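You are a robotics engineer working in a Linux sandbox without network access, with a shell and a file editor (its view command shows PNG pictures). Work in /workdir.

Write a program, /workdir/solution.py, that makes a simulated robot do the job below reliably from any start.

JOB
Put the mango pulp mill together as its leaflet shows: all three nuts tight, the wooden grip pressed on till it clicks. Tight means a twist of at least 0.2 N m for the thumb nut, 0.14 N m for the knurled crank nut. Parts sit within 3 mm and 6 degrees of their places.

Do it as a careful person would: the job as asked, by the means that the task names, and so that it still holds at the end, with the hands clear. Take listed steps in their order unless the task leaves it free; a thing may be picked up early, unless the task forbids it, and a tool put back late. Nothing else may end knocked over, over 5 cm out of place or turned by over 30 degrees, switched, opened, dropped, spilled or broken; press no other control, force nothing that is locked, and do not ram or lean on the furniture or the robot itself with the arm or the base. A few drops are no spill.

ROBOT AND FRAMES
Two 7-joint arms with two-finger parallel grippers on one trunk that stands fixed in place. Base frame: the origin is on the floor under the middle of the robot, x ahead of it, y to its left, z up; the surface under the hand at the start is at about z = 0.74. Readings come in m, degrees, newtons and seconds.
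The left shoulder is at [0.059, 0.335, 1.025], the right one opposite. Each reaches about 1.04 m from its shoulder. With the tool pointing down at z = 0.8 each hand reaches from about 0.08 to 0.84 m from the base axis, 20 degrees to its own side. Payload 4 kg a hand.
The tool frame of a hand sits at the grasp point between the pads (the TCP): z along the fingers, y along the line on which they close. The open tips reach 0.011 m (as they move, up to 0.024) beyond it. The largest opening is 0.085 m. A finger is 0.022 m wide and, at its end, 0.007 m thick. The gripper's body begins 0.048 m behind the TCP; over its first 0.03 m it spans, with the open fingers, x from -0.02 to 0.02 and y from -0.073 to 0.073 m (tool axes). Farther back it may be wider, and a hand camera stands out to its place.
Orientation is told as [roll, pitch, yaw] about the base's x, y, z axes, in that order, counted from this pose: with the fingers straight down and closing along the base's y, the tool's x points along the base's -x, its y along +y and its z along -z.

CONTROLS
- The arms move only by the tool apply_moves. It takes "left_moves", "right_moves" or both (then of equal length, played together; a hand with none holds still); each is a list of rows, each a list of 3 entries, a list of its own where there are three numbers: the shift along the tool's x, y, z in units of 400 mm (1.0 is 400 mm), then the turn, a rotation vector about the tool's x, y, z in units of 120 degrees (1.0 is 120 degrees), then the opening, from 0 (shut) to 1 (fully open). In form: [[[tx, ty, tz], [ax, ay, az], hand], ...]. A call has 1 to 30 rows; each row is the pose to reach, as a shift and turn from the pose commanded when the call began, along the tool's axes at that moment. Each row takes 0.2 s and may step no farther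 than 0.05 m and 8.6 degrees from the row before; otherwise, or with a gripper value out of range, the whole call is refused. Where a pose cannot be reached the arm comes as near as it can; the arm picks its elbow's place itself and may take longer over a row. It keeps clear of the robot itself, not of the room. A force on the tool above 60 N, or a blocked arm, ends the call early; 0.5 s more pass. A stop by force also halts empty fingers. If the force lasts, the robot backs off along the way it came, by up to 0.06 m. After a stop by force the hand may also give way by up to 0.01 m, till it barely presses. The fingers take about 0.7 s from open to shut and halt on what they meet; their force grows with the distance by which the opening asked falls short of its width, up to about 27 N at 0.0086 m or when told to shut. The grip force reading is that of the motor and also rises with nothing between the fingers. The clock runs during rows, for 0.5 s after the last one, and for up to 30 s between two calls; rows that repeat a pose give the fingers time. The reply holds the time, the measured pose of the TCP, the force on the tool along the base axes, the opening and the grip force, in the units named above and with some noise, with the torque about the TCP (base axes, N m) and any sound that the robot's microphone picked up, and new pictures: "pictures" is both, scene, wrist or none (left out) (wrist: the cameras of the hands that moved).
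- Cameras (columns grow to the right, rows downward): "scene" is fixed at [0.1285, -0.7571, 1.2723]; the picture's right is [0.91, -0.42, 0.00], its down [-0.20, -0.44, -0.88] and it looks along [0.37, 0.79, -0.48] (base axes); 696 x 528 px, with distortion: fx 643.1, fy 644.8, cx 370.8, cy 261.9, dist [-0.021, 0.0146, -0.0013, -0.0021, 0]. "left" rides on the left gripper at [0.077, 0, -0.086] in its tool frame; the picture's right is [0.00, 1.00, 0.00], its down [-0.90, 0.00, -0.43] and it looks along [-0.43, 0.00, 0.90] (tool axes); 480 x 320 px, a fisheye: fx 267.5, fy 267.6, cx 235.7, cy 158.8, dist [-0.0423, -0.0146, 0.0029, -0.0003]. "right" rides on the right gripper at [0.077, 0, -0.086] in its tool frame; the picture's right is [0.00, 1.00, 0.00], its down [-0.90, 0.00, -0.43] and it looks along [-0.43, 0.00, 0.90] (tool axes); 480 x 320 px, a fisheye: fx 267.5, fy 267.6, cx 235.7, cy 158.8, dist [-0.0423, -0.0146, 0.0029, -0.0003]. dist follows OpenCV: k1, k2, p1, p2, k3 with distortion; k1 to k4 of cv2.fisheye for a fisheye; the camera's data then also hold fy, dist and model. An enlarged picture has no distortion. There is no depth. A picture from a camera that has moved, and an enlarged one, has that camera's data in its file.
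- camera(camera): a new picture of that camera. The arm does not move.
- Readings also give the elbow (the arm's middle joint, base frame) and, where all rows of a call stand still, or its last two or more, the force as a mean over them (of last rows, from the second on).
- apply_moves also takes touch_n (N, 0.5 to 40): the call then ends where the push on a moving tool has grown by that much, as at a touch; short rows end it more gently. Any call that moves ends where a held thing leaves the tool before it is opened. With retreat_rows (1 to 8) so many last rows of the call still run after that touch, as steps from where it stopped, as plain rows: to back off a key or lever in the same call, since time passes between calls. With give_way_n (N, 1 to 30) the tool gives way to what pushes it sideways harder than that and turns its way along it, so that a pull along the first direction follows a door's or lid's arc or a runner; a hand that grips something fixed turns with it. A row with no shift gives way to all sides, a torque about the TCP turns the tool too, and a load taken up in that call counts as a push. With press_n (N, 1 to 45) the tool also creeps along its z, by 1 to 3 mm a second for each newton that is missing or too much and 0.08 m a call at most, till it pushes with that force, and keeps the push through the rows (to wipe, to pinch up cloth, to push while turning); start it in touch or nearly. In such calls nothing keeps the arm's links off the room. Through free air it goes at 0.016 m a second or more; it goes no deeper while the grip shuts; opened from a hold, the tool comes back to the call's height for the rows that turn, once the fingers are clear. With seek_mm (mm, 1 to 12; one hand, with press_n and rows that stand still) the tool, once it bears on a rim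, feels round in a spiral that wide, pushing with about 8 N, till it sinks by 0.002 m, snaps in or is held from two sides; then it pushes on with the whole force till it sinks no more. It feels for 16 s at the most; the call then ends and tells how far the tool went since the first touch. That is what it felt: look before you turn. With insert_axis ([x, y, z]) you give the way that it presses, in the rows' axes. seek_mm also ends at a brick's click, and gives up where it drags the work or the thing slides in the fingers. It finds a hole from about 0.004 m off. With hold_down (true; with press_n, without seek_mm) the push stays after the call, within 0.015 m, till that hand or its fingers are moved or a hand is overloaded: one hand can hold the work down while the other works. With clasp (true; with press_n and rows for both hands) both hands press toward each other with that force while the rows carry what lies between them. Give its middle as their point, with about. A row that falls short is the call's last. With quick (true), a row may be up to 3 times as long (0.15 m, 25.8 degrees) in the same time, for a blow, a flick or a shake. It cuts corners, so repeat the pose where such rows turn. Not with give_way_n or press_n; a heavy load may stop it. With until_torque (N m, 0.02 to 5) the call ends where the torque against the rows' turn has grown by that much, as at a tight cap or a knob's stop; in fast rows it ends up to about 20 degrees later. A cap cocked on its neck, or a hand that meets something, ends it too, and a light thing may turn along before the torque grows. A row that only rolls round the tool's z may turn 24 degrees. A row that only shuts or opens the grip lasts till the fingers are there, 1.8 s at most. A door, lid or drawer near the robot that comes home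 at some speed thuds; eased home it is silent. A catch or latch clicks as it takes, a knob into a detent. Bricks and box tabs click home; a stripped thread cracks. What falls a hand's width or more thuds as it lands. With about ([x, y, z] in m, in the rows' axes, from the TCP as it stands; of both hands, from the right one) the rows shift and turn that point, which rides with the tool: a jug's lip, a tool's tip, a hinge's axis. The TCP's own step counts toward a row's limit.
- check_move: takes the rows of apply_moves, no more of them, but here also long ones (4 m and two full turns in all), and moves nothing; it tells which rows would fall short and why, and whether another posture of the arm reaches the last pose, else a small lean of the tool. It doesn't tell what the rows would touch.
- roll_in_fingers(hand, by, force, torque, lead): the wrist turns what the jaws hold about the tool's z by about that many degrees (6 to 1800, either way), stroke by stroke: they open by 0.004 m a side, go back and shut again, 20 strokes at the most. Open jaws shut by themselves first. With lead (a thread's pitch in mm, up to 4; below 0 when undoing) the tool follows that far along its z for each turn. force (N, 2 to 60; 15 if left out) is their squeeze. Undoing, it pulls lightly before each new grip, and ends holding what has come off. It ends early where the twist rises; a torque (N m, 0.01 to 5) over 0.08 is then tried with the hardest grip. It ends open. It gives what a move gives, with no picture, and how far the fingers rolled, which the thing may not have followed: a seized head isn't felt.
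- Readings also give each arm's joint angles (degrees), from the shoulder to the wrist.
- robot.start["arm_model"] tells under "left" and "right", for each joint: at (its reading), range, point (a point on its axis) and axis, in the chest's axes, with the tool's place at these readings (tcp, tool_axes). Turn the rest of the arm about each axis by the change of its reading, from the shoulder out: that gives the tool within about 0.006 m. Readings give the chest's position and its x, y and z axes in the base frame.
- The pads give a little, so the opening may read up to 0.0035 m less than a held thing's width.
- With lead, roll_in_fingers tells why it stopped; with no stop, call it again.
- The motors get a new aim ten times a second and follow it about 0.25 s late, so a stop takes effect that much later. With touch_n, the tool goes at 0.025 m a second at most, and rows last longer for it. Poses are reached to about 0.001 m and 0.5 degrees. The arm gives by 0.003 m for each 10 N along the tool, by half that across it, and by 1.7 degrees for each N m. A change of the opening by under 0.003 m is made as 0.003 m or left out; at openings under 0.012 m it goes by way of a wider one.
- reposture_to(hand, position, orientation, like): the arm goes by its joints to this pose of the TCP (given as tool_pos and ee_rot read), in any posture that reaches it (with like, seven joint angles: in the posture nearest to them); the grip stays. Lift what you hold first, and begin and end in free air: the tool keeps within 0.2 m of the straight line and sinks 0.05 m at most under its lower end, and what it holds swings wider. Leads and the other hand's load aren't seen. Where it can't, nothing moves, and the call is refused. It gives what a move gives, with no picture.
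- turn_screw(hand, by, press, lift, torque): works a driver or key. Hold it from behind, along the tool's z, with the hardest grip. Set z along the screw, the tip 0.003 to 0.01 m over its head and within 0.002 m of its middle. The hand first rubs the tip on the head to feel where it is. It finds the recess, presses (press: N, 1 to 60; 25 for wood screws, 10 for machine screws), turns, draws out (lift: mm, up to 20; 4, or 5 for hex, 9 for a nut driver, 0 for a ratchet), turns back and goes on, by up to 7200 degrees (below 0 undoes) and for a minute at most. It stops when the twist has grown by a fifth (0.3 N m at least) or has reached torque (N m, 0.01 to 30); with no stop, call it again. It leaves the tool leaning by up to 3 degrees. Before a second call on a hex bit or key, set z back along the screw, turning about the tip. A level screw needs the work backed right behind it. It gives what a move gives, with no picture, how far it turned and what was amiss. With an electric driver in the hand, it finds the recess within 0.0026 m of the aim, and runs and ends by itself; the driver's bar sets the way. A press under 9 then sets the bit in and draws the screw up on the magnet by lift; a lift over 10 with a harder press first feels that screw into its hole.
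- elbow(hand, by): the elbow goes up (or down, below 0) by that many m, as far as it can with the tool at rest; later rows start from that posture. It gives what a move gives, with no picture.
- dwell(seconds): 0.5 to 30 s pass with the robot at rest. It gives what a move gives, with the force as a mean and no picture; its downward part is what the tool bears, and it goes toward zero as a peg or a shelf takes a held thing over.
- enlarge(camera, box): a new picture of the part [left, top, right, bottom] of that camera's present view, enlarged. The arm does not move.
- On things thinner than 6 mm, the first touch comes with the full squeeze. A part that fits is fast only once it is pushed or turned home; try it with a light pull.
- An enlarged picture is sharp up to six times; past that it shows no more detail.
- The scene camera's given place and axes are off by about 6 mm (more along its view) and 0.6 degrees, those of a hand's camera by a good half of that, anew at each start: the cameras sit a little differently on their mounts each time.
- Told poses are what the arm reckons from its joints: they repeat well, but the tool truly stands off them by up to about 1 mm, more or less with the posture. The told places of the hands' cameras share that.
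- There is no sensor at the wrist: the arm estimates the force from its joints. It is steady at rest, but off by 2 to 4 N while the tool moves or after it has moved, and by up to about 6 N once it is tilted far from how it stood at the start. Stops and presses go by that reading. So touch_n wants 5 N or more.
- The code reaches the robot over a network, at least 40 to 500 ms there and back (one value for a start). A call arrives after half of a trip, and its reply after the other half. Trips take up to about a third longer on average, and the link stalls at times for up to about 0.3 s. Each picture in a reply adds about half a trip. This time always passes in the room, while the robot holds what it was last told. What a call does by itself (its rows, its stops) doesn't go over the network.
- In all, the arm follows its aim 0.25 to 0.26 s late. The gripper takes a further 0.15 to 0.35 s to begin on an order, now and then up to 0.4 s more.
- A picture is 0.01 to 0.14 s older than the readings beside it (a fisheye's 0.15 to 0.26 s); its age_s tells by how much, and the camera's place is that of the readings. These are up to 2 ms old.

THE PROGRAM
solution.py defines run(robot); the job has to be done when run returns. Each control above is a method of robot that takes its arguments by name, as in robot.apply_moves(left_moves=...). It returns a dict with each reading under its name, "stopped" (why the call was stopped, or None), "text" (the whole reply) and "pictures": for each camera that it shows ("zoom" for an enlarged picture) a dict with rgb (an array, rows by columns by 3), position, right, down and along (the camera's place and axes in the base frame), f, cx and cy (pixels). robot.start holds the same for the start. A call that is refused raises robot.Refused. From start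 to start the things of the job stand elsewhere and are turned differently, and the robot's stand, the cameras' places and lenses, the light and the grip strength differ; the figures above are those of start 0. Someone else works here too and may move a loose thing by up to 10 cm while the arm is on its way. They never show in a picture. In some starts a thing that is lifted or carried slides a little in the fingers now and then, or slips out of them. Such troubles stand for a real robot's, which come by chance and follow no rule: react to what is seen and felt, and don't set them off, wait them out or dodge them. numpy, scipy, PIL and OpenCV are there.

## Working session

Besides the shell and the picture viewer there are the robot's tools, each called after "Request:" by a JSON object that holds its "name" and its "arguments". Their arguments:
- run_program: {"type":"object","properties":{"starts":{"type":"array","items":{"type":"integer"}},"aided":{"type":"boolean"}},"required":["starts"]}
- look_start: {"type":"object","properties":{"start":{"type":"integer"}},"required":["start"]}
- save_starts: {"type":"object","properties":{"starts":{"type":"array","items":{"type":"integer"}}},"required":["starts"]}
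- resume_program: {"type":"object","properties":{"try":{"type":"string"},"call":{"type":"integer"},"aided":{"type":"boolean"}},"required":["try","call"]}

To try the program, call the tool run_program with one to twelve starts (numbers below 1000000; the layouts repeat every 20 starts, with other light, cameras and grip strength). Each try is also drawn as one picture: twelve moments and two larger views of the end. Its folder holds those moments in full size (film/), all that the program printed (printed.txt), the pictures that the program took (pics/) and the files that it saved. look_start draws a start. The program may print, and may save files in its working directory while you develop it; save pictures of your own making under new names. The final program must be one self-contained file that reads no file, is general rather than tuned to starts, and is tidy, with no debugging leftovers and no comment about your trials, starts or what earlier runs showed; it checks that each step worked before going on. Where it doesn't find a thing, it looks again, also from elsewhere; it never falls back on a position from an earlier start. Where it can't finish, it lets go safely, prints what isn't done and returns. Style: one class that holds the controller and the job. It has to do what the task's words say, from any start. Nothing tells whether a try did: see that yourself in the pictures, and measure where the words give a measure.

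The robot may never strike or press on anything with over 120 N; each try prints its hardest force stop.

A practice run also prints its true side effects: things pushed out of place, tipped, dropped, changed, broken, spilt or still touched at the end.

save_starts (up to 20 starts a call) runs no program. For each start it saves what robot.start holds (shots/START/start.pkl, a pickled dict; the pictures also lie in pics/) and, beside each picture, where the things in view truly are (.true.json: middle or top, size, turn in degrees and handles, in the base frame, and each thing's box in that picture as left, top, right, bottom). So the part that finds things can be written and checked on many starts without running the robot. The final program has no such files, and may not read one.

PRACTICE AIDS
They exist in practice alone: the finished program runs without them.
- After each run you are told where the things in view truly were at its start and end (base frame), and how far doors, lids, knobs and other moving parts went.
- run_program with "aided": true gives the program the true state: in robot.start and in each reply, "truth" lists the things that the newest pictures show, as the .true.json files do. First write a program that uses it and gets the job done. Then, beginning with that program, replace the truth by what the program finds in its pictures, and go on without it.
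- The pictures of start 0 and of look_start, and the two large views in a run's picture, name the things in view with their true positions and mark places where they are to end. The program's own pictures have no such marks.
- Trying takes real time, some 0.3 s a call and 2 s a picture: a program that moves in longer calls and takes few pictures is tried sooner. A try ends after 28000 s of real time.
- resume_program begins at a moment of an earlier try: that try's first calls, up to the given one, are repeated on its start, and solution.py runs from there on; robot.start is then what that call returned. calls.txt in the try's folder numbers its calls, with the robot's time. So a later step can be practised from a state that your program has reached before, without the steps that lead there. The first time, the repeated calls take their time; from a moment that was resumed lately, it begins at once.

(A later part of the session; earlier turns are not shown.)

```bash
cd /workdir && python3 dev/aimstats.py 027 020
```

```text
start18 thumb held err [0.7 0.2] stud err [-0.2  0.2] net [-0.9  0.1] end [ 0.6 -0. ] 
start18 thumb held err [-0.   0.6] stud err [-0.6 -0.1] net [-0.6 -0.7] end [ 0.8 -0.1] 
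start18 knurl held err [0.7 0.5] stud err [0.4 0. ] net [-0.3 -0.5] end [ 2.2 -1.3] SEEK
start19 thumb held err [0.6 0.2] stud err [-0.4  0.5] net [-1.   0.2] end [ 0.6 -0. ] 
start19 thumb held err [0.7 0.5] stud err [-0.3  0.2] net [-1.1 -0.3] end [ 0.4 -0.3] 
start19 knurl held err [ 0.4 -0.3] stud err [ 1.3 -3.8] net [ 0.9 -3.4] end [-0.1  0.5] 
start1 thumb held err [-0.4 -0.3] stud err [-0.5  0.4] net [-0.   0.7] end [0.1 0.3] 
start1 thumb held err [ 0.3 -0.5] stud err [-1.5  0.5] net [-1.8  1. ] end [ 0.5 -0.4] 
start11 thumb held err [0.7 0. ] stud err [-1.4 -0.2] net [-2.1 -0.3] end [ 1.2 -0.4] 
start11 thumb held err [0.  0.2] stud err [-1.6  0.2] net [-1.6  0. ] end [1.3 0.2] 
start11 knurl held err [0.  0.2] stud err [-0.8  0.9] net [-0.8  0.7] end [ 0.3 -1.5] SEEK
start12 thumb held err [0.7 0.5] stud err [-0.5  0.3] net [-1.3 -0.2] end [ 0.4 -0.2] 
start12 thumb held err [0.2 0.2] stud err [-0.2  0.6] net [-0.5  0.4] end [ 0.8 -0.4] 
start12 knurl held err [ 0.7 -0.4] stud err [-0.1  1.7] net [-0.8  2.1] end [ 0.1 -0.2] 
start13 thumb held err [ 0.3 -0.3] stud err [-0.4  0.9] net [-0.7  1.2] end [0.4 0.1] 
start13 thumb held err [-0.   0.6] stud err [-0.4 -0.3] net [-0.4 -0.9] end [0.3 0.1] 
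start13 knurl held err [0.1 0. ] stud err [0.2 1.4] net [0.1 1.3] end [ 0.1 -0.1] 
start14 thumb held err [0.9 0. ] stud err [-1.5 -0.3] net [-2.4 -0.3] end [-0.1  0. ] 
start14 thumb held err [0.9 0.2] stud err [-1.1  0.6] net [-2.   0.5] end [1.1 0. ] 
start14 knurl held err [0.1 0.1] stud err [0.9 0.9] net [0.8 0.8] end [ 0.7 -0.5] 
start15 thumb held err [-0.5  0.3] stud err [-1.5  1. ] net [-1.   0.7] end [ 0.8 -0.3] 
start15 thumb held err [ 0.5 -0.1] stud err [0.1 0.9] net [-0.5  1. ] end [ 0.3 -0.3] 
start15 knurl held err [-0.4 -0.3] stud err [-0.4 -0.1] net [0.  0.2] end [0.5 0.5] 
start17 thumb held err [0.8 0.2] stud err [-1.5  0.6] net [-2.3  0.4] end [ 2.  -0.1] SEEK
start17 thumb held err [0.6 0. ] stud err [-1.3 -0.1] net [-1.9 -0.1] end [1.7 0.5] SEEK
start17 knurl held err [ 0.3 -0.1] stud err [0.7 0.3] net [0.4 0.3] end [0.4 0.2] 
start4 thumb held err [-0.7 -0.3] stud err [-1.6  0.5] net [-0.9  0.7] end [ 1.2 -0.4] 
start4 thumb held err [-0.8 -0.4] stud err [-1.6  0.4] net [-0.9  0.7] end [ 0.9 -0.5] 
start4 knurl held err [-0.7 -0.4] stud err [-1.  -0.3] net [-0.3  0.1] end [ 2.7 -1.2] SEEK
start5 thumb held err [ 0.2 -0.4] stud err [-0.3  0.1] net [-0.5  0.5] end [ 0.5 -0.1] 
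start5 thumb held err [0.4 0.2] stud err [-0.5  0.3] net [-0.9  0.1] end [ 0.6 -0.4] 
start5 knurl held err [ 0.4 -0.2] stud err [-0.5  0.2] net [-0.9  0.4] end [0.2 0.4] 
start6 thumb held err [-0.4 -0.6] stud err [-0.9 -0.6] net [-0.5 -0.1] end [0.7 0. ] 
start6 thumb held err [ 0.7 -0.4] stud err [-0.9 -0.4] net [-1.6  0. ] end [ 1.5 -0.5] SEEK
start6 knurl held err [-0.  -0.4] stud err [-0.7  0. ] net [-0.6  0.5] end [-0.2 -0.3] 
start7 thumb held err [ 0.6 -0.2] stud err [-0.1  0.3] net [-0.6  0.5] end [0.2 0.2] 
start7 thumb held err [ 0.3 -0.2] stud err [-0.   0.6] net [-0.4  0.8] end [ 0.6 -0.3] 
start7 knurl held err [-0.  -0.2] stud err [-0.3  0.9] net [-0.3  1.1] end [ 0.1 -0.3] 
start8 thumb held err [-0.1 -0.4] stud err [-0.5 -0.6] net [-0.4 -0.2] end [0.4 0.1] 
start8 thumb held err [ 0.7 -0.5] stud err [-1.1 -0.2] net [-1.9  0.4] end [ 1.3 -0.4] 
start8 knurl held err [-0.1 -0. ] stud err [-0.7 -0.8] net [-0.5 -0.7] end [0.7 0.5] 
[ 0.29 -0.02 -0.81  0.23 -1.09  0.24] [0.49 0.35 0.56 0.44 0.66 0.52]
[ 0.11 -0.12 -0.07  0.09 -0.18  0.22] [0.38 0.28 0.68 1.29 0.57 1.26]
```

```bash
cd /workdir; wc -l src/*.py dev/*.py; cat build.sh; cat src/a_geom.py
```

```text
   405 src/a_geom.py
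   236 src/b_parts.py
    33 src/c_eyes.py
   837 src/d_job.py
    18 dev/aimstats.py
    20 dev/c1.py
    16 dev/c2.py
    19 dev/c3.py
    31 dev/c4.py
    37 dev/cal_a.py
    36 dev/cal_b.py
   110 dev/dbg.py
    26 dev/dims.py
    20 dev/e1.py
    27 dev/e2.py
    17 dev/e3.py
    12 dev/e4.py
     1 dev/empty.py
    25 dev/fing.py
    28 dev/fing2.py
    49 dev/fing3.py
    51 dev/fing4.py
    17 dev/fit0.py
    17 dev/held_stats.py
    23 dev/ld.py
    49 dev/lib0.py
     6 dev/m1.py
     7 dev/m2.py
    23 dev/m3.py
    22 dev/meas.py
    58 dev/mock.py
    39 dev/p.py
    13 dev/refit.py
    13 dev/room.py
     7 dev/t1.py
    24 dev/t_fall.py
    12 dev/t_fall2.py
    23 dev/t_spot.py
    43 dev/x1.py
    16 dev/x2.py
    12 dev/x3.py
    17 dev/x4.py
    40 dev/x5.py
    13 dev/x6.py
    26 dev/x7.py
     6 dev/y1.py
    65 dev/z1.py
  2645 total
#!/bin/bash
# usage: build.sh dev/x.py [state.pkl]
cd /workdir
cat src/[a-z]_*.py dev/dbg.py > solution.py
if [ -n "$2" ]; then echo "STATE='$(base64 -w0 $2)'" >> solution.py; else echo "STATE=None" >> solution.py; fi
cat $1 >> solution.py
python3 -m py_compile solution.py
"""Puts the mango pulp mill together as its leaflet shows.

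Lengths are in mm and angles in degrees, except where the robot is spoken to.
Every part is found by fitting the edges of a solid model of it to a hand camera's picture.
"""
from contextlib import contextmanager, suppress
from functools import cached_property

import cv2
import numpy as np
from scipy.optimize import least_squares
from scipy.spatial.transform import Rotation

UP = np.array([0.0, 0.0, 1.0])
FINGERS_DOWN = np.diag([-1.0, 1.0, -1.0])


def wrap(angle, period=360.0):
    return (angle + period / 2) % period - period / 2


def unit(v):
    return v / (np.linalg.norm(v, axis=-1, keepdims=True) + 1e-12)


def polar(radius, angle, z=0.0):
    return np.array([radius * np.cos(np.radians(angle)), radius * np.sin(np.radians(angle)), z])


class Pose:
    """A rigid placement: axes R (columns) and origin p."""

    def __init__(self, p=(0, 0, 0), R=None):
        self.p = np.array(p, float)
        self.R = np.eye(3) if R is None else np.array(R, float)

    @staticmethod
    def upright(p, yaw=0.0):
        return Pose(p, Rotation.from_euler('z', yaw, degrees=True).as_matrix())

    @staticmethod
    def tool(p, yaw=0.0, pitch=0.0, roll=0.0):
        """A tool pose, its angles counted as the robot tells them."""
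        return Pose(p, Rotation.from_euler('xyz', [roll, pitch, yaw], degrees=True).as_matrix() @ FINGERS_DOWN)

    def __matmul__(self, other):
        return Pose(self(other.p), self.R @ other.R)

    def __call__(self, points):
        return np.asarray(points, float) @ self.R.T + self.p

    def inv(self):
        return Pose(-self.p @ self.R, self.R.T)

    def shifted(self, by):
        return Pose(self.p + by, self.R)

    def nudged(self, q, pivot=(0, 0, 0)):
        """Shifted by q[:3] along, and turned by q[3:] about, its own axes through pivot."""
        turn = Rotation.from_rotvec(q[3:6], degrees=True).as_matrix()
        return self @ Pose(np.add(q[:3], pivot) - turn @ pivot, turn)

    def spun(self, angle, centre):
        """Turned about the vertical through centre."""
        return Pose.upright(centre, angle) @ self.shifted(-np.asarray(centre, float))

    @property
    def yaw(self):
        """The heading of the y axis less a quarter turn, which serves for tools and parts alike."""
        return np.degrees(np.arctan2(-self.R[0, 1], self.R[1, 1]))

    @property
    def tilt(self):
        return np.degrees(np.arccos(np.clip(self.R[2, 2], -1, 1)))


def in_polygon(u, v, polygon):
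    inside = np.zeros(u.shape, bool)
    for (u0, v0), (u1, v1) in zip(polygon, np.roll(polygon, -1, 0)):
        if v0 != v1:
            inside ^= ((v0 > v) != (v1 > v)) & (u < u0 + (v - v0) * (u1 - u0) / (v1 - v0))
    return inside


def line_samples(a, b, outward, spacing=1.5, most=20):
    """Rows of point, tangent and outward direction along a straight edge."""
    a, b = np.asarray(a, float), np.asarray(b, float)
    n = int(np.clip(round(np.linalg.norm(b - a) / spacing), 1, most))
    points = a + ((np.arange(n) + 0.5) / n)[:, None] * (b - a)
    return np.hstack([points, np.tile(np.r_[unit(b - a), unit(np.asarray(outward, float))], (n, 1))])


class Lathe:
    """A solid of revolution about a vertical axis; its (radius, z) profile runs anticlockwise."""

    def __init__(self, profile, at=(0, 0)):
        self.profile = np.array(profile, float)
        self.at = np.array([*at, 0.0])
        reach, heights = self.profile[:, 0].max(), self.profile[:, 1]
        self.low = self.at + [-reach, -reach, heights.min()]
        self.high = self.at + [reach, reach, heights.max()]

    def holds(self, points):
        points = points - self.at
        return in_polygon(np.hypot(points[:, 0], points[:, 1]), points[:, 2], self.profile)

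    @cached_property
    def skin(self):
        """Points spread over the surface."""
        rings = np.vstack([np.linspace(a, b, int(np.linalg.norm(b - a) / 9) + 2)
                           for a, b in zip(self.profile, self.profile[1:])])
        return self.at + [polar(r, angle, z) for r, z in np.unique(rings, axis=0)
                          for angle in np.linspace(0, 360, 4 * int(r / 4 + 2), endpoint=False)]

    def edges(self, eye):
        """Samples of the outlines and sharp creases that face the eye."""
        eye = eye - self.at
        step = np.roll(self.profile, -1, 0) - self.profile
        normals = unit(np.c_[step[:, 1], -step[:, 0]])
        rows = []
        for i, (r, z) in enumerate(self.profile):
            if r > 0:
                angle = np.linspace(0, 2 * np.pi, int(np.clip(r * 4, 20, 72)), endpoint=False)
                radial = np.c_[np.cos(angle), np.sin(angle), 0 * angle]
                points = r * radial + z * UP
                faces = [normals[k, 0] * radial + normals[k, 1] * UP for k in (i - 1, i)]
                front = [((eye - points) * face).sum(1) > 0 for face in faces]
                convex = step[i - 1, 0] * step[i, 1] > step[i - 1, 1] * step[i, 0]
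                sharp = normals[i - 1] @ normals[i] < 0.75
                keep = (convex & (front[0] != front[1])) | (sharp & front[0] & front[1])
                rows.append(np.c_[points, np.cross(UP, radial), unit(faces[0] + faces[1])][keep])
            (dr, dz), (nr, nz) = step[i], normals[i]
            if dz > 0.5:
                cosine = (r + dr * (eye[2] - z) / dz) / (np.hypot(*eye[:2]) + 1e-9)
                for side in (-1, 1) if abs(cosine) < 1 else ():
                    radial = polar(1, np.degrees(np.arctan2(eye[1], eye[0]) + side * np.arccos(cosine)))
                    rows.append(line_samples(r * radial + z * UP, (r + dr) * radial + (z + dz) * UP,
                                             nr * radial + nz * UP))
        rows = np.vstack(rows)
        rows[:, :3] += self.at
        return rows


class Prism:
    """A flat solid between two heights; its outline runs anticlockwise and its holes clockwise."""

    def __init__(self, outline, bottom, top, holes=()):
        self.loops = [np.array(loop, float) for loop in (outline, *holes)]
        self.low = np.r_[self.loops[0].min(0), bottom]
        self.high = np.r_[self.loops[0].max(0), top]

    def holds(self, points):
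        return np.logical_xor.reduce([in_polygon(points[:, 0], points[:, 1], loop) for loop in self.loops])

    @cached_property
    def skin(self):
        loop = self.loops[0]
        rim = np.vstack([np.linspace(a, b, int(np.linalg.norm(b - a) / 7) + 1, endpoint=False)
                         for a, b in zip(loop, np.roll(loop, -1, 0))])
        return np.vstack([np.c_[rim, np.full(len(rim), z)] for z in (self.low[2], self.high[2])])

    def edges(self, eye):
        rows = []
        bottom, top = self.low[2], self.high[2]
        for loop in self.loops:
            ahead = np.roll(loop, -1, 0)
            normals = unit(np.c_[(ahead - loop)[:, 1], (loop - ahead)[:, 0], np.zeros(len(loop))])
            front = ((eye[:2] - loop) * normals[:, :2]).sum(1) > 0
            for i, (a, b) in enumerate(zip(loop, ahead)):
                for z, way in ((top, 1), (bottom, -1)):
                    if front[i] or (eye[2] - z) * way > 0:
                        rows.append(line_samples([*a, z], [*b, z], normals[i] + way * UP, most=30))
                if front[i] != front[i - 1] and loop is self.loops[0]:
                    rows.append(line_samples([*a, bottom], [*a, top], normals[i] + normals[i - 1]))
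        return np.vstack(rows)


def box(x0, x1, y0, y1, z0, z1, yaw=0.0):
    outline = Pose.upright((0, 0, 0), yaw)([(x0, y0, 0), (x1, y0, 0), (x1, y1, 0), (x0, y1, 0)])
    return Prism(outline[:, :2], z0, z1)


def hole(x, radius, sides=20, phase=0.0):
    return [polar(radius, phase - 360 * k / sides)[:2] + (x, 0) for k in range(sides)]


def corners(solids):
    return np.vstack([np.stack(np.meshgrid(*zip(solid.low, solid.high)), -1).reshape(-1, 3) for solid in solids])


def skin_of(bodies):
    """Points spread over bodies, a list of (solids, pose)."""
    return np.vstack([pose(solid.skin) for solids, pose in bodies for solid in solids])


def is_hidden(points, eye, bodies):
    """Which points are hidden from the eye by bodies."""
    steps = np.r_[np.arange(0.8, 20, 1.2), np.arange(20, 190, 2.5)]
    ahead = points[:, None] + steps[:, None] * unit(eye - points)[:, None]
    clear = steps < np.linalg.norm(eye - points, axis=1)[:, None] - 25
    hidden = np.zeros(len(points), bool)
    for solids, pose in bodies:
        local = pose.inv()(ahead)
        for solid in solids:
            rows, columns = np.nonzero(clear & (local > solid.low).all(2) & (local < solid.high).all(2))
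            hidden[rows[solid.holds(local[rows, columns])]] = True
    return hidden


def visible_edges(solids, pose, eye, others=()):
    """Edge samples of solids at pose, in their own frame, that neither they nor others hide."""
    rows = np.vstack([solid.edges(pose.inv()(eye)) for solid in solids])
    return rows[~is_hidden(pose(rows[:, :3] + 0.35 * rows[:, 6:]), eye, [(solids, pose), *others])]


def tip_reach(opening):
    """How far the fingertips stand beyond the TCP at this opening."""
    return -30.4 + 0.97 * np.sqrt(57.15 ** 2 - (opening / 2 - 5) ** 2)


def gripper_solids(opening):
    tip, half = tip_reach(opening), opening / 2
    solids = [box(-16, 16, -38, 38, -120, -49)]
    for side in (-1, 1):
        for x, y0, y1, z0, z1 in ((12, -0.6, 9, tip - 38, tip + 0.8), (9, 6, 15, tip - 38, tip - 6),
                                  (15, 1, 24, tip - 50, tip - 36), (21, 2, 40, -120, tip - 50)):
            solids.append(box(-x, x, *sorted((side * (half + y0), side * (half + y1))), z0, z1))
    return solids


CAMERA_AND_WRIST = [box(-58, 98, -25, 25, -300, -64), box(-45, 45, -45, 45, -300, -85)]


def clearance(tool, opening, points):
    """The least gap between the hand, with its camera and wrist, and some points."""
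    local = tool.inv()(points)
    local = local[(np.abs(local[:, :2]) < 115).all(1)]
    return min(np.linalg.norm(local - np.clip(local, solid.low, solid.high), axis=1).min(initial=99)
               for solid in gripper_solids(opening) + CAMERA_AND_WRIST)


def lowest_tip(tool, opening):
    return tool([(x, y, tip_reach(opening)) for x in (-11, 11) for y in (-opening / 2 - 7, opening / 2 + 7)])[:, 2].min()


def gripper_outline(opening):
    """Edge samples of the open pads and the palm as the hand's own camera sees them, in the tool frame."""
    tip, rows = tip_reach(opening), []
    for s in (-1, 1):
        y = s * opening / 2
        for a, b, outward, spacing in (((-11, y, tip - 33), (-11, y, tip - 6), (-1, 0, 0), 1.7),
                                       ((-6, y, tip), (6, y, tip), UP, 1.5),
                                       ((9.86, y + s * 1.3, tip - 2), (9.86, y + s * 5.2, tip - 2), UP, 0.5),
                                       ((14.29, s * 8.3, -50.44), (14.29, s * 13.5, -50.44), UP, 0.5),
                                       ((14.29, s * 1.3, -52.08), (14.29, s * 6.2, -50.74), UP, 0.5),
                                       ((14.29, s * 14.43, -51), (14.29, s * 14.43, -52.3), (0, s, 0), 0.2)):
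            rows.append(line_samples(a, b, outward, spacing))
    return np.vstack(rows)


class View:
    """An undistorted picture, the pose of the camera that took it, and the gripper that shows in it."""

    def __init__(self, picture, camera, tool, opening):
        self.rgb = picture['rgb'].astype(np.float32)
        self.f, self.centre = picture['f'], np.array([picture['cx'], picture['cy']])
        self.camera, self.tool = camera, tool
        self.gripper = (gripper_solids(opening), tool)
        self.smooth = {}

    def project(self, points):
        v = (points - self.camera.p) @ self.camera.R
        return v[..., :2] / np.maximum(v[..., 2:], 1) * self.f + self.centre

    def on_plane(self, pixels, z):
        rays = np.concatenate([(pixels - self.centre) / self.f, np.ones_like(pixels[..., :1])], -1) @ self.camera.R.T
        return self.camera.p + rays * (z - self.camera.p[2]) / np.minimum(rays[..., 2:], -0.05)

    def along_sight(self, point, rise):
        """The shift that raises a point by rise and leaves it at its pixel."""
        sight = point - self.camera.p
        return sight * rise / sight[2]

    def shows(self, pixels, margin=3):
        return (pixels > margin).all(-1) & (pixels < np.array(self.rgb.shape[1::-1]) - 1 - margin).all(-1)

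    def scale(self, point):
        """Pixels for each mm at this point."""
        return self.f / max(20.0, (point - self.camera.p) @ self.camera.R[:, 2])

    def colours(self, pixels, blur=0.8):
        if blur not in self.smooth:
            self.smooth[blur] = cv2.GaussianBlur(self.rgb, (0, 0), blur)
        flat = pixels.reshape(-1, 2).astype(np.float32)
        padded = np.resize(flat, (len(flat) // 1024 + 1, 1024, 2)) if len(flat) else np.zeros((1, 1, 2), np.float32)
        found = cv2.remap(self.smooth[blur], padded, None, cv2.INTER_LINEAR, borderMode=cv2.BORDER_REPLICATE)
        return found.reshape(-1, 3)[:len(flat)].reshape(*pixels.shape[:-1], 3)

    def lay(self, rows, pose):
        """Pixels of edge samples, and the edges' outward normals there."""
        pixels = self.project(pose(rows[:, :3]))
        along = unit(self.project(pose(rows[:, :3] + 0.1 * rows[:, 3:6])) - pixels)
        normals = np.c_[-along[:, 1], along[:, 0]]
        outward = self.project(pose(rows[:, :3] + 0.1 * rows[:, 6:])) - pixels
        return pixels, normals * np.where((outward * normals).sum(1) < 0, -1, 1)[:, None]

    def contrast(self, pixels, normals, gap):
        """How clearly an edge runs across normals at these pixels, from 0 to 1."""
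        blur = round(max(0.8, gap * 0.6), 1)
        across = np.c_[-normals[..., 1], normals[..., 0]]
        a, b, c, d = (self.colours(pixels + gap * way, blur) for way in (normals, -normals, across, -across))
        step = np.abs(a - b).mean(-1) - 0.7 * np.abs(c - d).mean(-1)
        return np.tanh(np.maximum(step, 0) / (0.1 * (a + b).mean(-1) + 3)) * self.shows(pixels)

    def nearest_edges(self, pixels, normals, reach):
        """Offsets along normals of the likeliest edge within reach of each pixel, and its weight."""
        offsets = np.arange(-np.ceil(reach) - 1, np.ceil(reach) + 1.1, 0.5)
        along = np.c_[-normals[:, 1], normals[:, 0]]
        line = pixels[:, None] + offsets[:, None] * normals[:, None]
        profile = np.mean([self.colours(line + k * along[:, None]) for k in (-1.5, 0, 1.5)], 0)
        slope = np.linalg.norm(profile[:, 2:] - profile[:, :-2], axis=2)
        slope /= 0.02 * profile.mean((1, 2))[:, None] + 1.2
        before, here, after = slope[:, :-2], slope[:, 1:-1], slope[:, 2:]
        offsets = offsets[2:-2]
        merit = (here >= before) * (here > after) * (here > 1) * here ** 0.7 * np.exp(-(offsets / reach) ** 2)
        rows, best = np.arange(len(pixels)), merit.argmax(1)
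        a, b, c = before[rows, best], here[rows, best], after[rows, best]
        found = offsets[best] + 0.25 * (a - c) / np.minimum(a - 2 * b + c, -1e-6)
        weight = (merit[rows, best] > 0) * np.minimum(1, b / 4) * self.shows(pixels)
        return np.clip(found, -reach - 1, reach + 1), weight


class Fit:
    """A fitted pose; support is the share of the model's visible edges that the picture bears out."""

    def __init__(self, pose, support, count):
        self.pose, self.support, self.count = pose, support, count


def edge_score(view, solids, pose, others=()):
    """How clearly the edges of solids at pose show in the view, within about a mm."""
    rows = visible_edges(solids, pose, view.camera.p, [view.gripper, *others])
    return view.contrast(*view.lay(rows, pose), max(1.2, view.scale(pose.p))).sum() / (len(rows) + 1)


def slide_search(view, solids, pose, span, others=(), ways=np.eye(3)[:2], turns=(0.0,), centre=None):
    """The pose whose edges match best: within span along ways, and spun about centre by one of turns."""
    scale = view.scale(pose.p)
    step = max(span / 14, 1.2 / scale)
    ticks = np.arange(-np.floor(span / step), np.floor(span / step) + 1) * step
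    shifts = np.stack(np.meshgrid(*[ticks] * len(ways)), -1).reshape(-1, len(ways)) @ ways
    best = (-1.0, pose)
    for turn in turns:
        turned = pose.spun(turn, pose.p if centre is None else centre)
        rows = visible_edges(solids, turned, view.camera.p, [view.gripper, *others])
        rows = rows[view.shows(view.project(turned(rows[:, :3])))]
        if len(rows) < 8:
            continue
        rows = rows[::len(rows) // 160 + 1]
        normals = np.tile(view.lay(rows, turned)[1], (len(shifts), 1))
        pixels = view.project(turned(rows[:, :3]) + shifts[:, None]).reshape(-1, 2)
        score = view.contrast(pixels, normals, max(1.2, 0.6 * step * scale)).reshape(len(shifts), -1).mean(1)
        if score.max() > best[0]:
            best = (score.max(), turned.shifted(shifts[score.argmax()]))
    return best[1]


def fit_edges(views, solids, pose, spread, others=(), pivot=(0, 0, 0), reaches=(1.6, 1.0, 0.6, 0.4), prior=None):
    """Fits solids to the edges in views, starting from pose.

    spread tells how far each of the three shifts and three turns may differ from prior; 0 fixes it.
    """
    prior = prior or pose
    free = np.array(spread) > 0
    stiffness = 4 / np.array(spread, float)[free] ** 2
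    offset = prior.inv() @ pose
    q = np.r_[offset(pivot) - pivot, Rotation.from_matrix(offset.R).as_rotvec(degrees=True)]

    def misses(values):
        at = prior.nudged(values, pivot)
        return np.concatenate([((view.project(at(points)) - found) * normals).sum(1) / tolerance
                               for view, points, found, normals, tolerance in matches])

    for reach in reaches:
        matches, weights = [], np.zeros(0)
        for view in views:
            rows = visible_edges(solids, pose, view.camera.p, [view.gripper, *others])
            rows = rows[view.shows(view.project(pose(rows[:, :3])))]
            if len(rows):
                pixels, normals = view.lay(rows, pose)
                width = max(2.0, reach * view.scale(pose(rows[:, :3].mean(0))))
                offsets, weight = view.nearest_edges(pixels, normals, width)
                matches.append((view, rows[:, :3], pixels + offsets[:, None] * normals, normals, 0.35 * width))
                weights = np.r_[weights, weight]
        if not matches:
            return Fit(pose, 0.0, 0)
        miss = misses(q)
        slopes = np.array([(misses(q + 0.01 * way) - miss) / 0.01 for way in np.eye(6)])[free]
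        for _ in range(8):
            pulls = slopes * weights / (1 + miss ** 2)
            step = -np.linalg.solve(pulls @ slopes.T + np.diag(stiffness), pulls @ miss + stiffness * q[free])
            q[free] += step
            miss = miss + step @ slopes
        pose = prior.nudged(q, pivot)
    return Fit(pose, np.mean((np.abs(miss) < 1.8) & (weights > 0.25)), len(miss))
```

```bash
cd /workdir; cat src/b_parts.py
```

```text
# The parts, each with its foot at z = 0, and the heights at which they sit in the stand.
TABLE, TRAY = 740.0, 744.0
POST_X, POST_TOP, STUD_TOP = 80.0, 165.0, 184.0
CUP_SEAT, HOPPER_SEAT, SIEVE_SEAT, PADDLE_SEAT = 14.0, 79.1, 109.6, 113.9
BRIDGE_TOP, CRANK_SEAT, CRANK_TOP = 173.0, 180.0, 189.0
HUB_TOP, SHOULDER, SHAFT_TOP = 26.5, 66.0, 86.0
PIN_X, PIN_LENGTH, COUNTERBORE = 50.0, 21.0, 5.0
PIN_FOOT = (PIN_X, 0.0, CRANK_TOP - CRANK_SEAT)
TOPPLED = 38.0  # a part that leans more than this is stood up before it is used
LEFT, RIGHT = 'left', 'right'
SIDE = {LEFT: 1, RIGHT: -1}


def stud(bottom, top, at=(0, 0)):
    return Lathe([(0, bottom), (2.8, bottom), (2.8, top - 1.2), (1.9, top), (0, top)], at)


def mirrored(half):
    return half + [(x, -y) for x, y in half[::-1]]


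def green(r, g, b):
    return np.clip((g / (r + 4) - 1.15) * 5, 0, 1) * np.clip((g / (b + 1) - 0.85) * 8, 0, 1)


def red(r, g, b):
    return np.clip((r / (g + 4) - 1.5) * 3, 0, 1) * np.clip((b / (g + 1) - 0.6) * 6, 0, 1)


def brass(r, g, b):
    return np.clip((g / (b + 4) - 1.7) * 2, 0, 1) * np.clip((g / (r + 1) - 0.62) * 10, 0, 1)


def brown(r, g, b):
    return np.clip((r / (g + 2) - 1.1) * 6, 0, 1) * np.clip((r / (b + 2) - 1.1) * 4, 0, 1)


def black(r, g, b):
    return np.clip((105 - np.maximum(r, g)) / 25, 0, 1) * np.clip((1.4 - np.maximum(r, g) / (np.minimum(r, b) + 3)) * 6, 0, 1)


def grey(r, g, b):
    return np.clip((1.45 - np.maximum(r, g) / (np.minimum(r, b) + 3)) * 4, 0, 1) * np.clip((g - 25) / 25, 0, 1)


def bored(radius, depth, profile):
    """A round part with a chamfered blind bore in its foot."""
    return [Lathe([(0, depth), (radius, depth), (radius, 1), (radius + 1, 0), *profile])]


class Part:
    """What a part looks like and how it is held.

    face is the height of the outline by which it is first spotted, colour rates a pixel as its own,
    and period is the turn after which it looks the same (0 for a round part). The hand's fingertips
    meet it at pinch, where it is width wide and its wall leans by lean. After a fall it may lie
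    at one of the tilts in lies, and is then pinched at the height waist.
    """

    def __init__(self, name, solids, face, colour, hand, pinch, width, period=0, lean=0.0, rest=TRAY, lies=(), waist=0.0):
        self.name, self.solids, self.face, self.colour, self.period = name, solids, face, colour, period
        self.hand, self.pinch, self.width, self.lean, self.rest = hand, np.array(pinch, float), width, lean, rest
        self.lies, self.waist, self.middle = lies, waist, face / 2 * UP
        self.height = max(solid.high[2] for solid in solids)
        self.radius = np.abs(corners(solids)[:, :2]).max()

    def lowest(self, pose):
        return skin_of([(self.solids, pose)])[:, 2].min()

    def laid(self, pose, place):
        """The part turned as at pose, with its middle over place and its lowest point at place's height."""
        return pose.shifted(place - np.r_[pose(self.middle)[:2], self.lowest(pose)])

    def bearing(self, pose):
        """The heading that the tool has to keep to, one way round or the other, or None if any will do."""
        if TOPPLED < pose.tilt < 160:
            return np.degrees(np.arctan2(pose.R[1, 2], pose.R[0, 2]))
        return pose.yaw if self.period >= 180 and self.hand else None

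    def grasp(self, pose, yaw, pitch=0.0):
        """The tool's pose that pinches the part at pose, near this yaw and leaning by pitch."""
        if self.bearing(pose) is not None:
            yaw += wrap(self.bearing(pose) - yaw, 180)
        if pose.tilt > TOPPLED:
            tips = Pose.tool(pose(self.waist * UP), yaw, pitch).nudged([0, self.pinch[1], 4, 0, 0, 0])
        else:
            facing = pose.nudged([0, 0, 0, 0, 0, wrap(yaw - pose.yaw)])
            tips = Pose((pose if self.period == 360 else facing)(self.pinch), facing.R) @ Pose.tool((0, 0, 0), 0, pitch, self.lean)
        tool = tips.nudged([0, 0, -tip_reach(self.width), 0, 0, 0])
        return tool.shifted(max(0, self.lowest(pose) + 0.8 - lowest_tip(tool, self.width)) * UP)


STAND = Part('stand', [
    box(-99.3, 99.3, -59.3, 59.3, 6, 13.7), Lathe([(28.3, 14), (30.3, 14), (30.3, 19), (28.3, 19)]),
    Lathe([(47.3, 99), (56, 99), (56, 107), (47.3, 107)]),
    *(Lathe([(0, 22), (7.4, 22), (7.4, POST_TOP), (0, POST_TOP)], (x, 0)) for x in (-POST_X, POST_X)),
    *(stud(POST_TOP, STUD_TOP, (x, 0)) for x in (-POST_X, POST_X))],
    13.7, green, None, (0, 51.6, 94), 8.7, period=180, rest=TABLE)
CUP = Part('cup', [Lathe([(0, 0), (25.9, 0), (29, 58), (25.9, 58), (23, 3), (0, 3)])],
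           58, grey, LEFT, (0, 0, 48), 57.6, lies=(10, 87, 180), waist=40)
HOPPER = Part('hopper', [Lathe([(14, 0), (17, 0), (46, 19), (46, 27), (52, 27), (49.4, 39), (55, 70), (51.8, 70),
                                (44.9, 32), (44.9, 30.5), (39, 30.5), (39, 20)])],
              70, grey, LEFT, (0, 50.2, 52), 4.4, lean=-10, lies=(14, 31, 86), waist=60)
SIEVE = Part('sieve', [Lathe([(0, 0), (43.9, 0), (43.9, 3), (10, 3), (10, 17), (5.8, 17), (4, 14.5), (4, 3), (0, 3)])],
             3, grey, LEFT, (0, 0, 5.5), 19.8, lies=(8,))
PADDLE = Part('paddle', [
    Lathe([(0, 0), (1.5, 0), (3.6, 3), (3.6, 17), (12.9, 17), (12.9, HUB_TOP), (6, HUB_TOP), (6, SHOULDER - 0.7),
           (5.3, SHOULDER), (0, SHOULDER)]),
    Prism(hole(0, 4.65, 6, 30)[::-1], SHOULDER, 73.8), stud(73.8, SHAFT_TOP),
    *(box(12.3, 39.8, -1.9, 1.9, 0, 24.5, 120 * k) for k in range(3))],
    24.5, red, LEFT, (0, 0, 36), 12, period=120, lies=(-10, 10, -107), waist=48)
SLEEVE = Part('sleeve', [Lathe([(6.6, 0), (11, 0), (11, 23), (7.8, 23), (6.6, 21)])],
              23, black, RIGHT, (0, 0, 8), 22, lies=(90,), waist=13)
BRIDGE = Part('bridge', [Prism(mirrored([(-95, -14), (95, -14)]), 0, 8,
                               [hole(-POST_X, 3.7), hole(0, 6.9), hole(POST_X, 3.7)])],
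              8, green, RIGHT, (0, 0, 0.8), 28, period=180, rest=TRAY + 24, lies=(0, 10))
THUMB_NUT = Part('thumb nut', bored(3.2, 12, [(13.15, 0), (13.15, 11.4), (12.9, 14.4), (7, 17.5), (0, 18)]),
                 14.4, brass, RIGHT, (0, 0, 3), 26.6, lies=(90, 180), waist=8)
CRANK = Part('crank', [
    Prism(mirrored([(-11, -5), (-10.3, -8), (-8.2, -10.2), (-5, -11), (11, -11), (53.5, -8.3), (57, -7), (59.3, -4.3),
                    (60, -1.5)]), 0, 9, [hole(0, 5.04, 6, 30)]),
    Lathe([(0, 9), (4, 9), (4, 29), (3, 30), (0, 30)], (PIN_X, 0))],
    9, grey, RIGHT, (2, 0, 1.5), 23, period=360, lies=(-9, 9))
CRANK_NUT = Part('crank nut', bored(3.2, 12, [(10.6, 0), (10.6, 10.5), (10.3, 13.5), (6, 16.5), (0, 17)]),
                 13.7, black, RIGHT, (0, 0, 3), 21.8, lies=(90, 180), waist=8)
GRIP = Part('grip', bored(4.3, 21, [(9.1, 0), (13.45, 22.5), (13.2, 29.4), (7, 33.5), (0, 34)]),
            29.4, brown, RIGHT, (0, 0, 14), 26.8, lies=(79, 180), waist=24)
PARTS = [CUP, HOPPER, SIEVE, PADDLE, SLEEVE, BRIDGE, THUMB_NUT, THUMB_NUT, CRANK, CRANK_NUT, GRIP]
LOOK_ALIKE = [SLEEVE, CRANK_NUT, GRIP]
STUD_END = [stud(-10, 0)]


def match_outline(part, field, tint, cell):
    """How well the standing part matches at each cell of a top view, and at which yaw."""
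    edges = np.vstack([solid.edges(1e5 * UP) for solid in part.solids])
    edges = edges[(np.abs(edges[:, 2] - part.face) < 2.5) & (np.abs(edges[:, 5]) < 0.1)]
    half = int(np.linalg.norm(edges[:, :2], axis=1).max() / cell) + 2
    ticks = np.arange(-half, half + 1) * cell
    patch = np.stack([*np.meshgrid(ticks, ticks), np.full((len(ticks),) * 2, part.face - 1.0)], -1).reshape(-1, 3)
    best, best_yaw = np.zeros_like(tint), np.zeros_like(tint)
    for yaw in np.arange(0, part.period or 1, np.degrees(2 / half)):
        turn = Pose.upright((0, 0, 0), yaw)
        column, row = np.round(turn(edges[:, :3])[:, :2] / cell).astype(int).T + half
        double = 2 * (np.arctan2(edges[:, 4], edges[:, 3]) + np.radians(yaw + 90))
        score = 0
        for k, wave in enumerate((np.cos, np.sin)):
            kernel = np.zeros((len(ticks),) * 2, np.float32)
            np.add.at(kernel, (row, column), wave(double) / len(edges))
            score = score + cv2.filter2D(field[..., k], -1, kernel, borderType=cv2.BORDER_CONSTANT)
        local = turn.inv()(patch)
        body = np.any([s.holds(local) & (s.low[2] < part.face - 1 < s.high[2]) for s in part.solids], 0)
        kernel = (body / body.sum()).reshape(len(ticks), -1).astype(np.float32)
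        score = score * cv2.filter2D(tint, -1, kernel, borderType=cv2.BORDER_CONSTANT)
        best_yaw[score > best] = yaw
        best = np.maximum(best, score)
    return best, best_yaw


def match_blot(part, field, tint, cell):
    """How clearly a blot of the part's colour, with edges all round it, shows at each cell of a top view."""
    size = min(part.radius, 40) / cell
    edges = cv2.GaussianBlur(np.linalg.norm(field, axis=2), (0, 0), 0.7 * size)
    straight = np.linalg.norm(cv2.GaussianBlur(field, (0, 0), 0.7 * size), axis=2)
    colour = cv2.GaussianBlur(tint, (0, 0), 0.4 * size) - 0.8 * cv2.GaussianBlur(tint, (0, 0), 1.5 * size)
    return 20 * colour * (edges - straight), np.zeros_like(tint)


def spot(view, part, taken=(), match=match_outline):
    """The likeliest places of part on the table in a wide view, best first; taken lists bodies to pass over."""
    cell, height = max(1.5, part.radius / 30), part.rest + part.face
    rows, columns = view.rgb.shape[:2]
    frame = view.on_plane(np.array([(0, 0), (0, rows), (columns, 0), (columns, rows)]), height)
    xs, ys = (np.arange(max(frame[:, k].min(), low), min(frame[:, k].max(), high), cell)
              for k, (low, high) in enumerate(((150, 900), (-650, 650))))
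    pixels = view.project(np.stack([*np.meshgrid(xs, ys), np.full((len(ys), len(xs)), height)], -1))
    image = view.colours(pixels, max(0.5, round(0.4 * cell * view.scale(view.on_plane(view.centre, TABLE)), 1)))
    usable = view.shows(pixels)
    for solids, pose in taken:
        outline = (view.on_plane(view.project(pose(corners(solids))), height)[:, :2] - (xs[0], ys[0])) / cell
        usable &= cv2.fillConvexPoly(np.zeros(usable.shape, np.uint8), cv2.convexHull(outline.astype(np.int32)), 1) == 0
    gx, gy = (cv2.Sobel(image, cv2.CV_32F, *order, scale=1 / 8) for order in ((1, 0), (0, 1)))
    field = np.stack([(gx * gx - gy * gy).sum(2), (2 * gx * gy).sum(2)], -1)
    strength = (np.linalg.norm(field, axis=2) + 1e-6) ** 0.5
    field *= (usable * np.tanh(strength / (0.04 * image.mean(2) + 2)) / strength ** 2)[..., None].astype(np.float32)
    score, yaws = match(part, field, (part.colour(*np.moveaxis(image, 2, 0)) * usable).astype(np.float32), cell)
    places, least = [], max(0.1, 0.4 * score.max())
    while len(places) < 4 and score.max() > least:
        row, column = np.unravel_index(score.argmax(), score.shape)
        places.append(Pose.upright((xs[column], ys[row], part.rest), yaws[row, column]))
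        cv2.circle(score, (int(column), int(row)), int(max(18, 0.8 * part.radius) / cell), 0, -1)
    return places


def fit_standing(view, part, pose, span, others):
    near = slide_search(view, part.solids, pose, span, others, turns=np.arange(-6, 7, 2) if part.period else [0])
    return fit_edges([view], part.solids, near, [3, 3, 2, 0, 0, 3 * bool(part.period)], others)


def fit_fallen(view, part, pose, span, others):
    """The best fit of the part within span of pose, among the ways in which it can stand or lie."""
    place = np.r_[pose(part.middle)[:2], part.lowest(pose)]
    step = np.clip(np.degrees(5 / max(part.radius, part.height / 2)), 3, 15)
    standing = fit_standing(view, part, part.laid(Pose.upright((0, 0, 0), pose.yaw), place), span, others)
    fits = []
    for tilt in part.lies:
        laid = part.laid(Pose().nudged([0, 0, 0, 0, tilt, 0]), place)
        for turns in np.array_split(np.arange(0, 360, step), 2) if tilt != 180 else [[0]]:
            near = slide_search(view, part.solids, laid, span, others, turns=turns, centre=place)
            fits.append(fit_edges([view], part.solids, near, [2, 2, 2, 6, 6, 6 * bool(part.period)], others,
                                  pivot=part.middle, reaches=(4, 2.5, 1.6, 1.0, 0.6, 0.4)))
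        if tilt == 180 and fits[-1].support > 0.6 and shows_bore(view, fits[-1].pose):
            return fits[-1]
    best = max(fits, key=lambda fit: fit.support)
    return best if best.support > standing.support + 0.06 else standing


def shows_bore(view, pose):
    """Whether the middle of the part's foot is darker than the ring about it."""
    middle, ring = (view.colours(view.project(pose([polar(radius, angle) for angle in range(0, 360, 30)]))).mean()
                    for radius in (1.2, 5.6))
    return middle < 0.72 * ring


def lettering(view, stand, bodies):
    """How much more white shows on the plate by the stand's -y edge than by its +y edge."""
    strip = np.stack(np.meshgrid(np.arange(-35, 36), np.arange(45, 53), [14.0]), -1).reshape(-1, 3)
    white = []
    for side in (-1, 1):
        points = stand(strip * [1, side, 1])
        pixels = view.project(points)
        seen = view.shows(pixels) & ~is_hidden(points, view.camera.p, [view.gripper, *bodies])
        r, g, _ = view.colours(pixels[seen]).T
        white.append(np.mean(r > 0.8 * g) - 0.12 if len(r) > 60 else 0.0)
    return white[0] - white[1]
```

```bash
cd /workdir; cat src/c_eyes.py
```

```text
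def camera_pose(picture):
    """The camera's pose as a picture tells it."""
    u, _, v = np.linalg.svd(np.array([picture['right'], picture['down'], picture['along']]).T)
    return Pose(np.array(picture['position']) * 1000, u @ v)


def fit_mount(picture, mount, opening):
    """Where a hand camera truly sits on its tool, from a picture of the open gripper; mount is the told place."""
    view = View(picture, mount, Pose(), opening)
    rows = gripper_outline(opening)
    pixels, normals = view.lay(rows, Pose())
    shifts = np.stack(np.meshgrid(*[np.arange(-8, 8.1, 0.8)] * 3), -1).reshape(-1, 3)
    trial = view.project(rows[::2, :3] - shifts[:, None])
    outside, inside = (view.colours(trial + way * normals[::2], 1.5).mean(-1) + 3 for way in (4, -4))
    q = np.r_[shifts[np.tanh(2 * np.log(outside / inside)).mean(1).argmax()] @ mount.R, np.zeros(4)]

    def misses(values):
        view.camera = mount.nudged(values)
        return ((view.project(rows[:, :3]) - found) * normals).sum(1) + values[6]

    for reach in (8, 5, 3, 2.5):
        view.camera = mount.nudged(q)
        pixels, normals = view.lay(rows, Pose())
        offsets = np.arange(-reach - 0.5, reach + 0.6, 0.25)
        profile = view.colours(pixels[:, None] + offsets[:, None] * normals[:, None]).mean(-1)
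        rise = np.maximum(profile[:, 4:] - profile[:, :-4], 0) + 1e-3
        peak = np.maximum(rise - 0.6 * rise.max(1, keepdims=True), 0)
        found = pixels + (peak @ offsets[2:-2] / peak.sum(1))[:, None] * normals
        weight = np.minimum(1, rise.max(1) / 8)
        q = least_squares(lambda v: np.r_[misses(v) * weight / 0.3, v / [3, 3, 3, 0.35, 0.35, 0.35, 0.15]], q, loss='soft_l1').x
    return Fit(mount.nudged(q), np.mean((np.abs(misses(q)) < 0.8) & (weight > 0.4)), len(rows))
```

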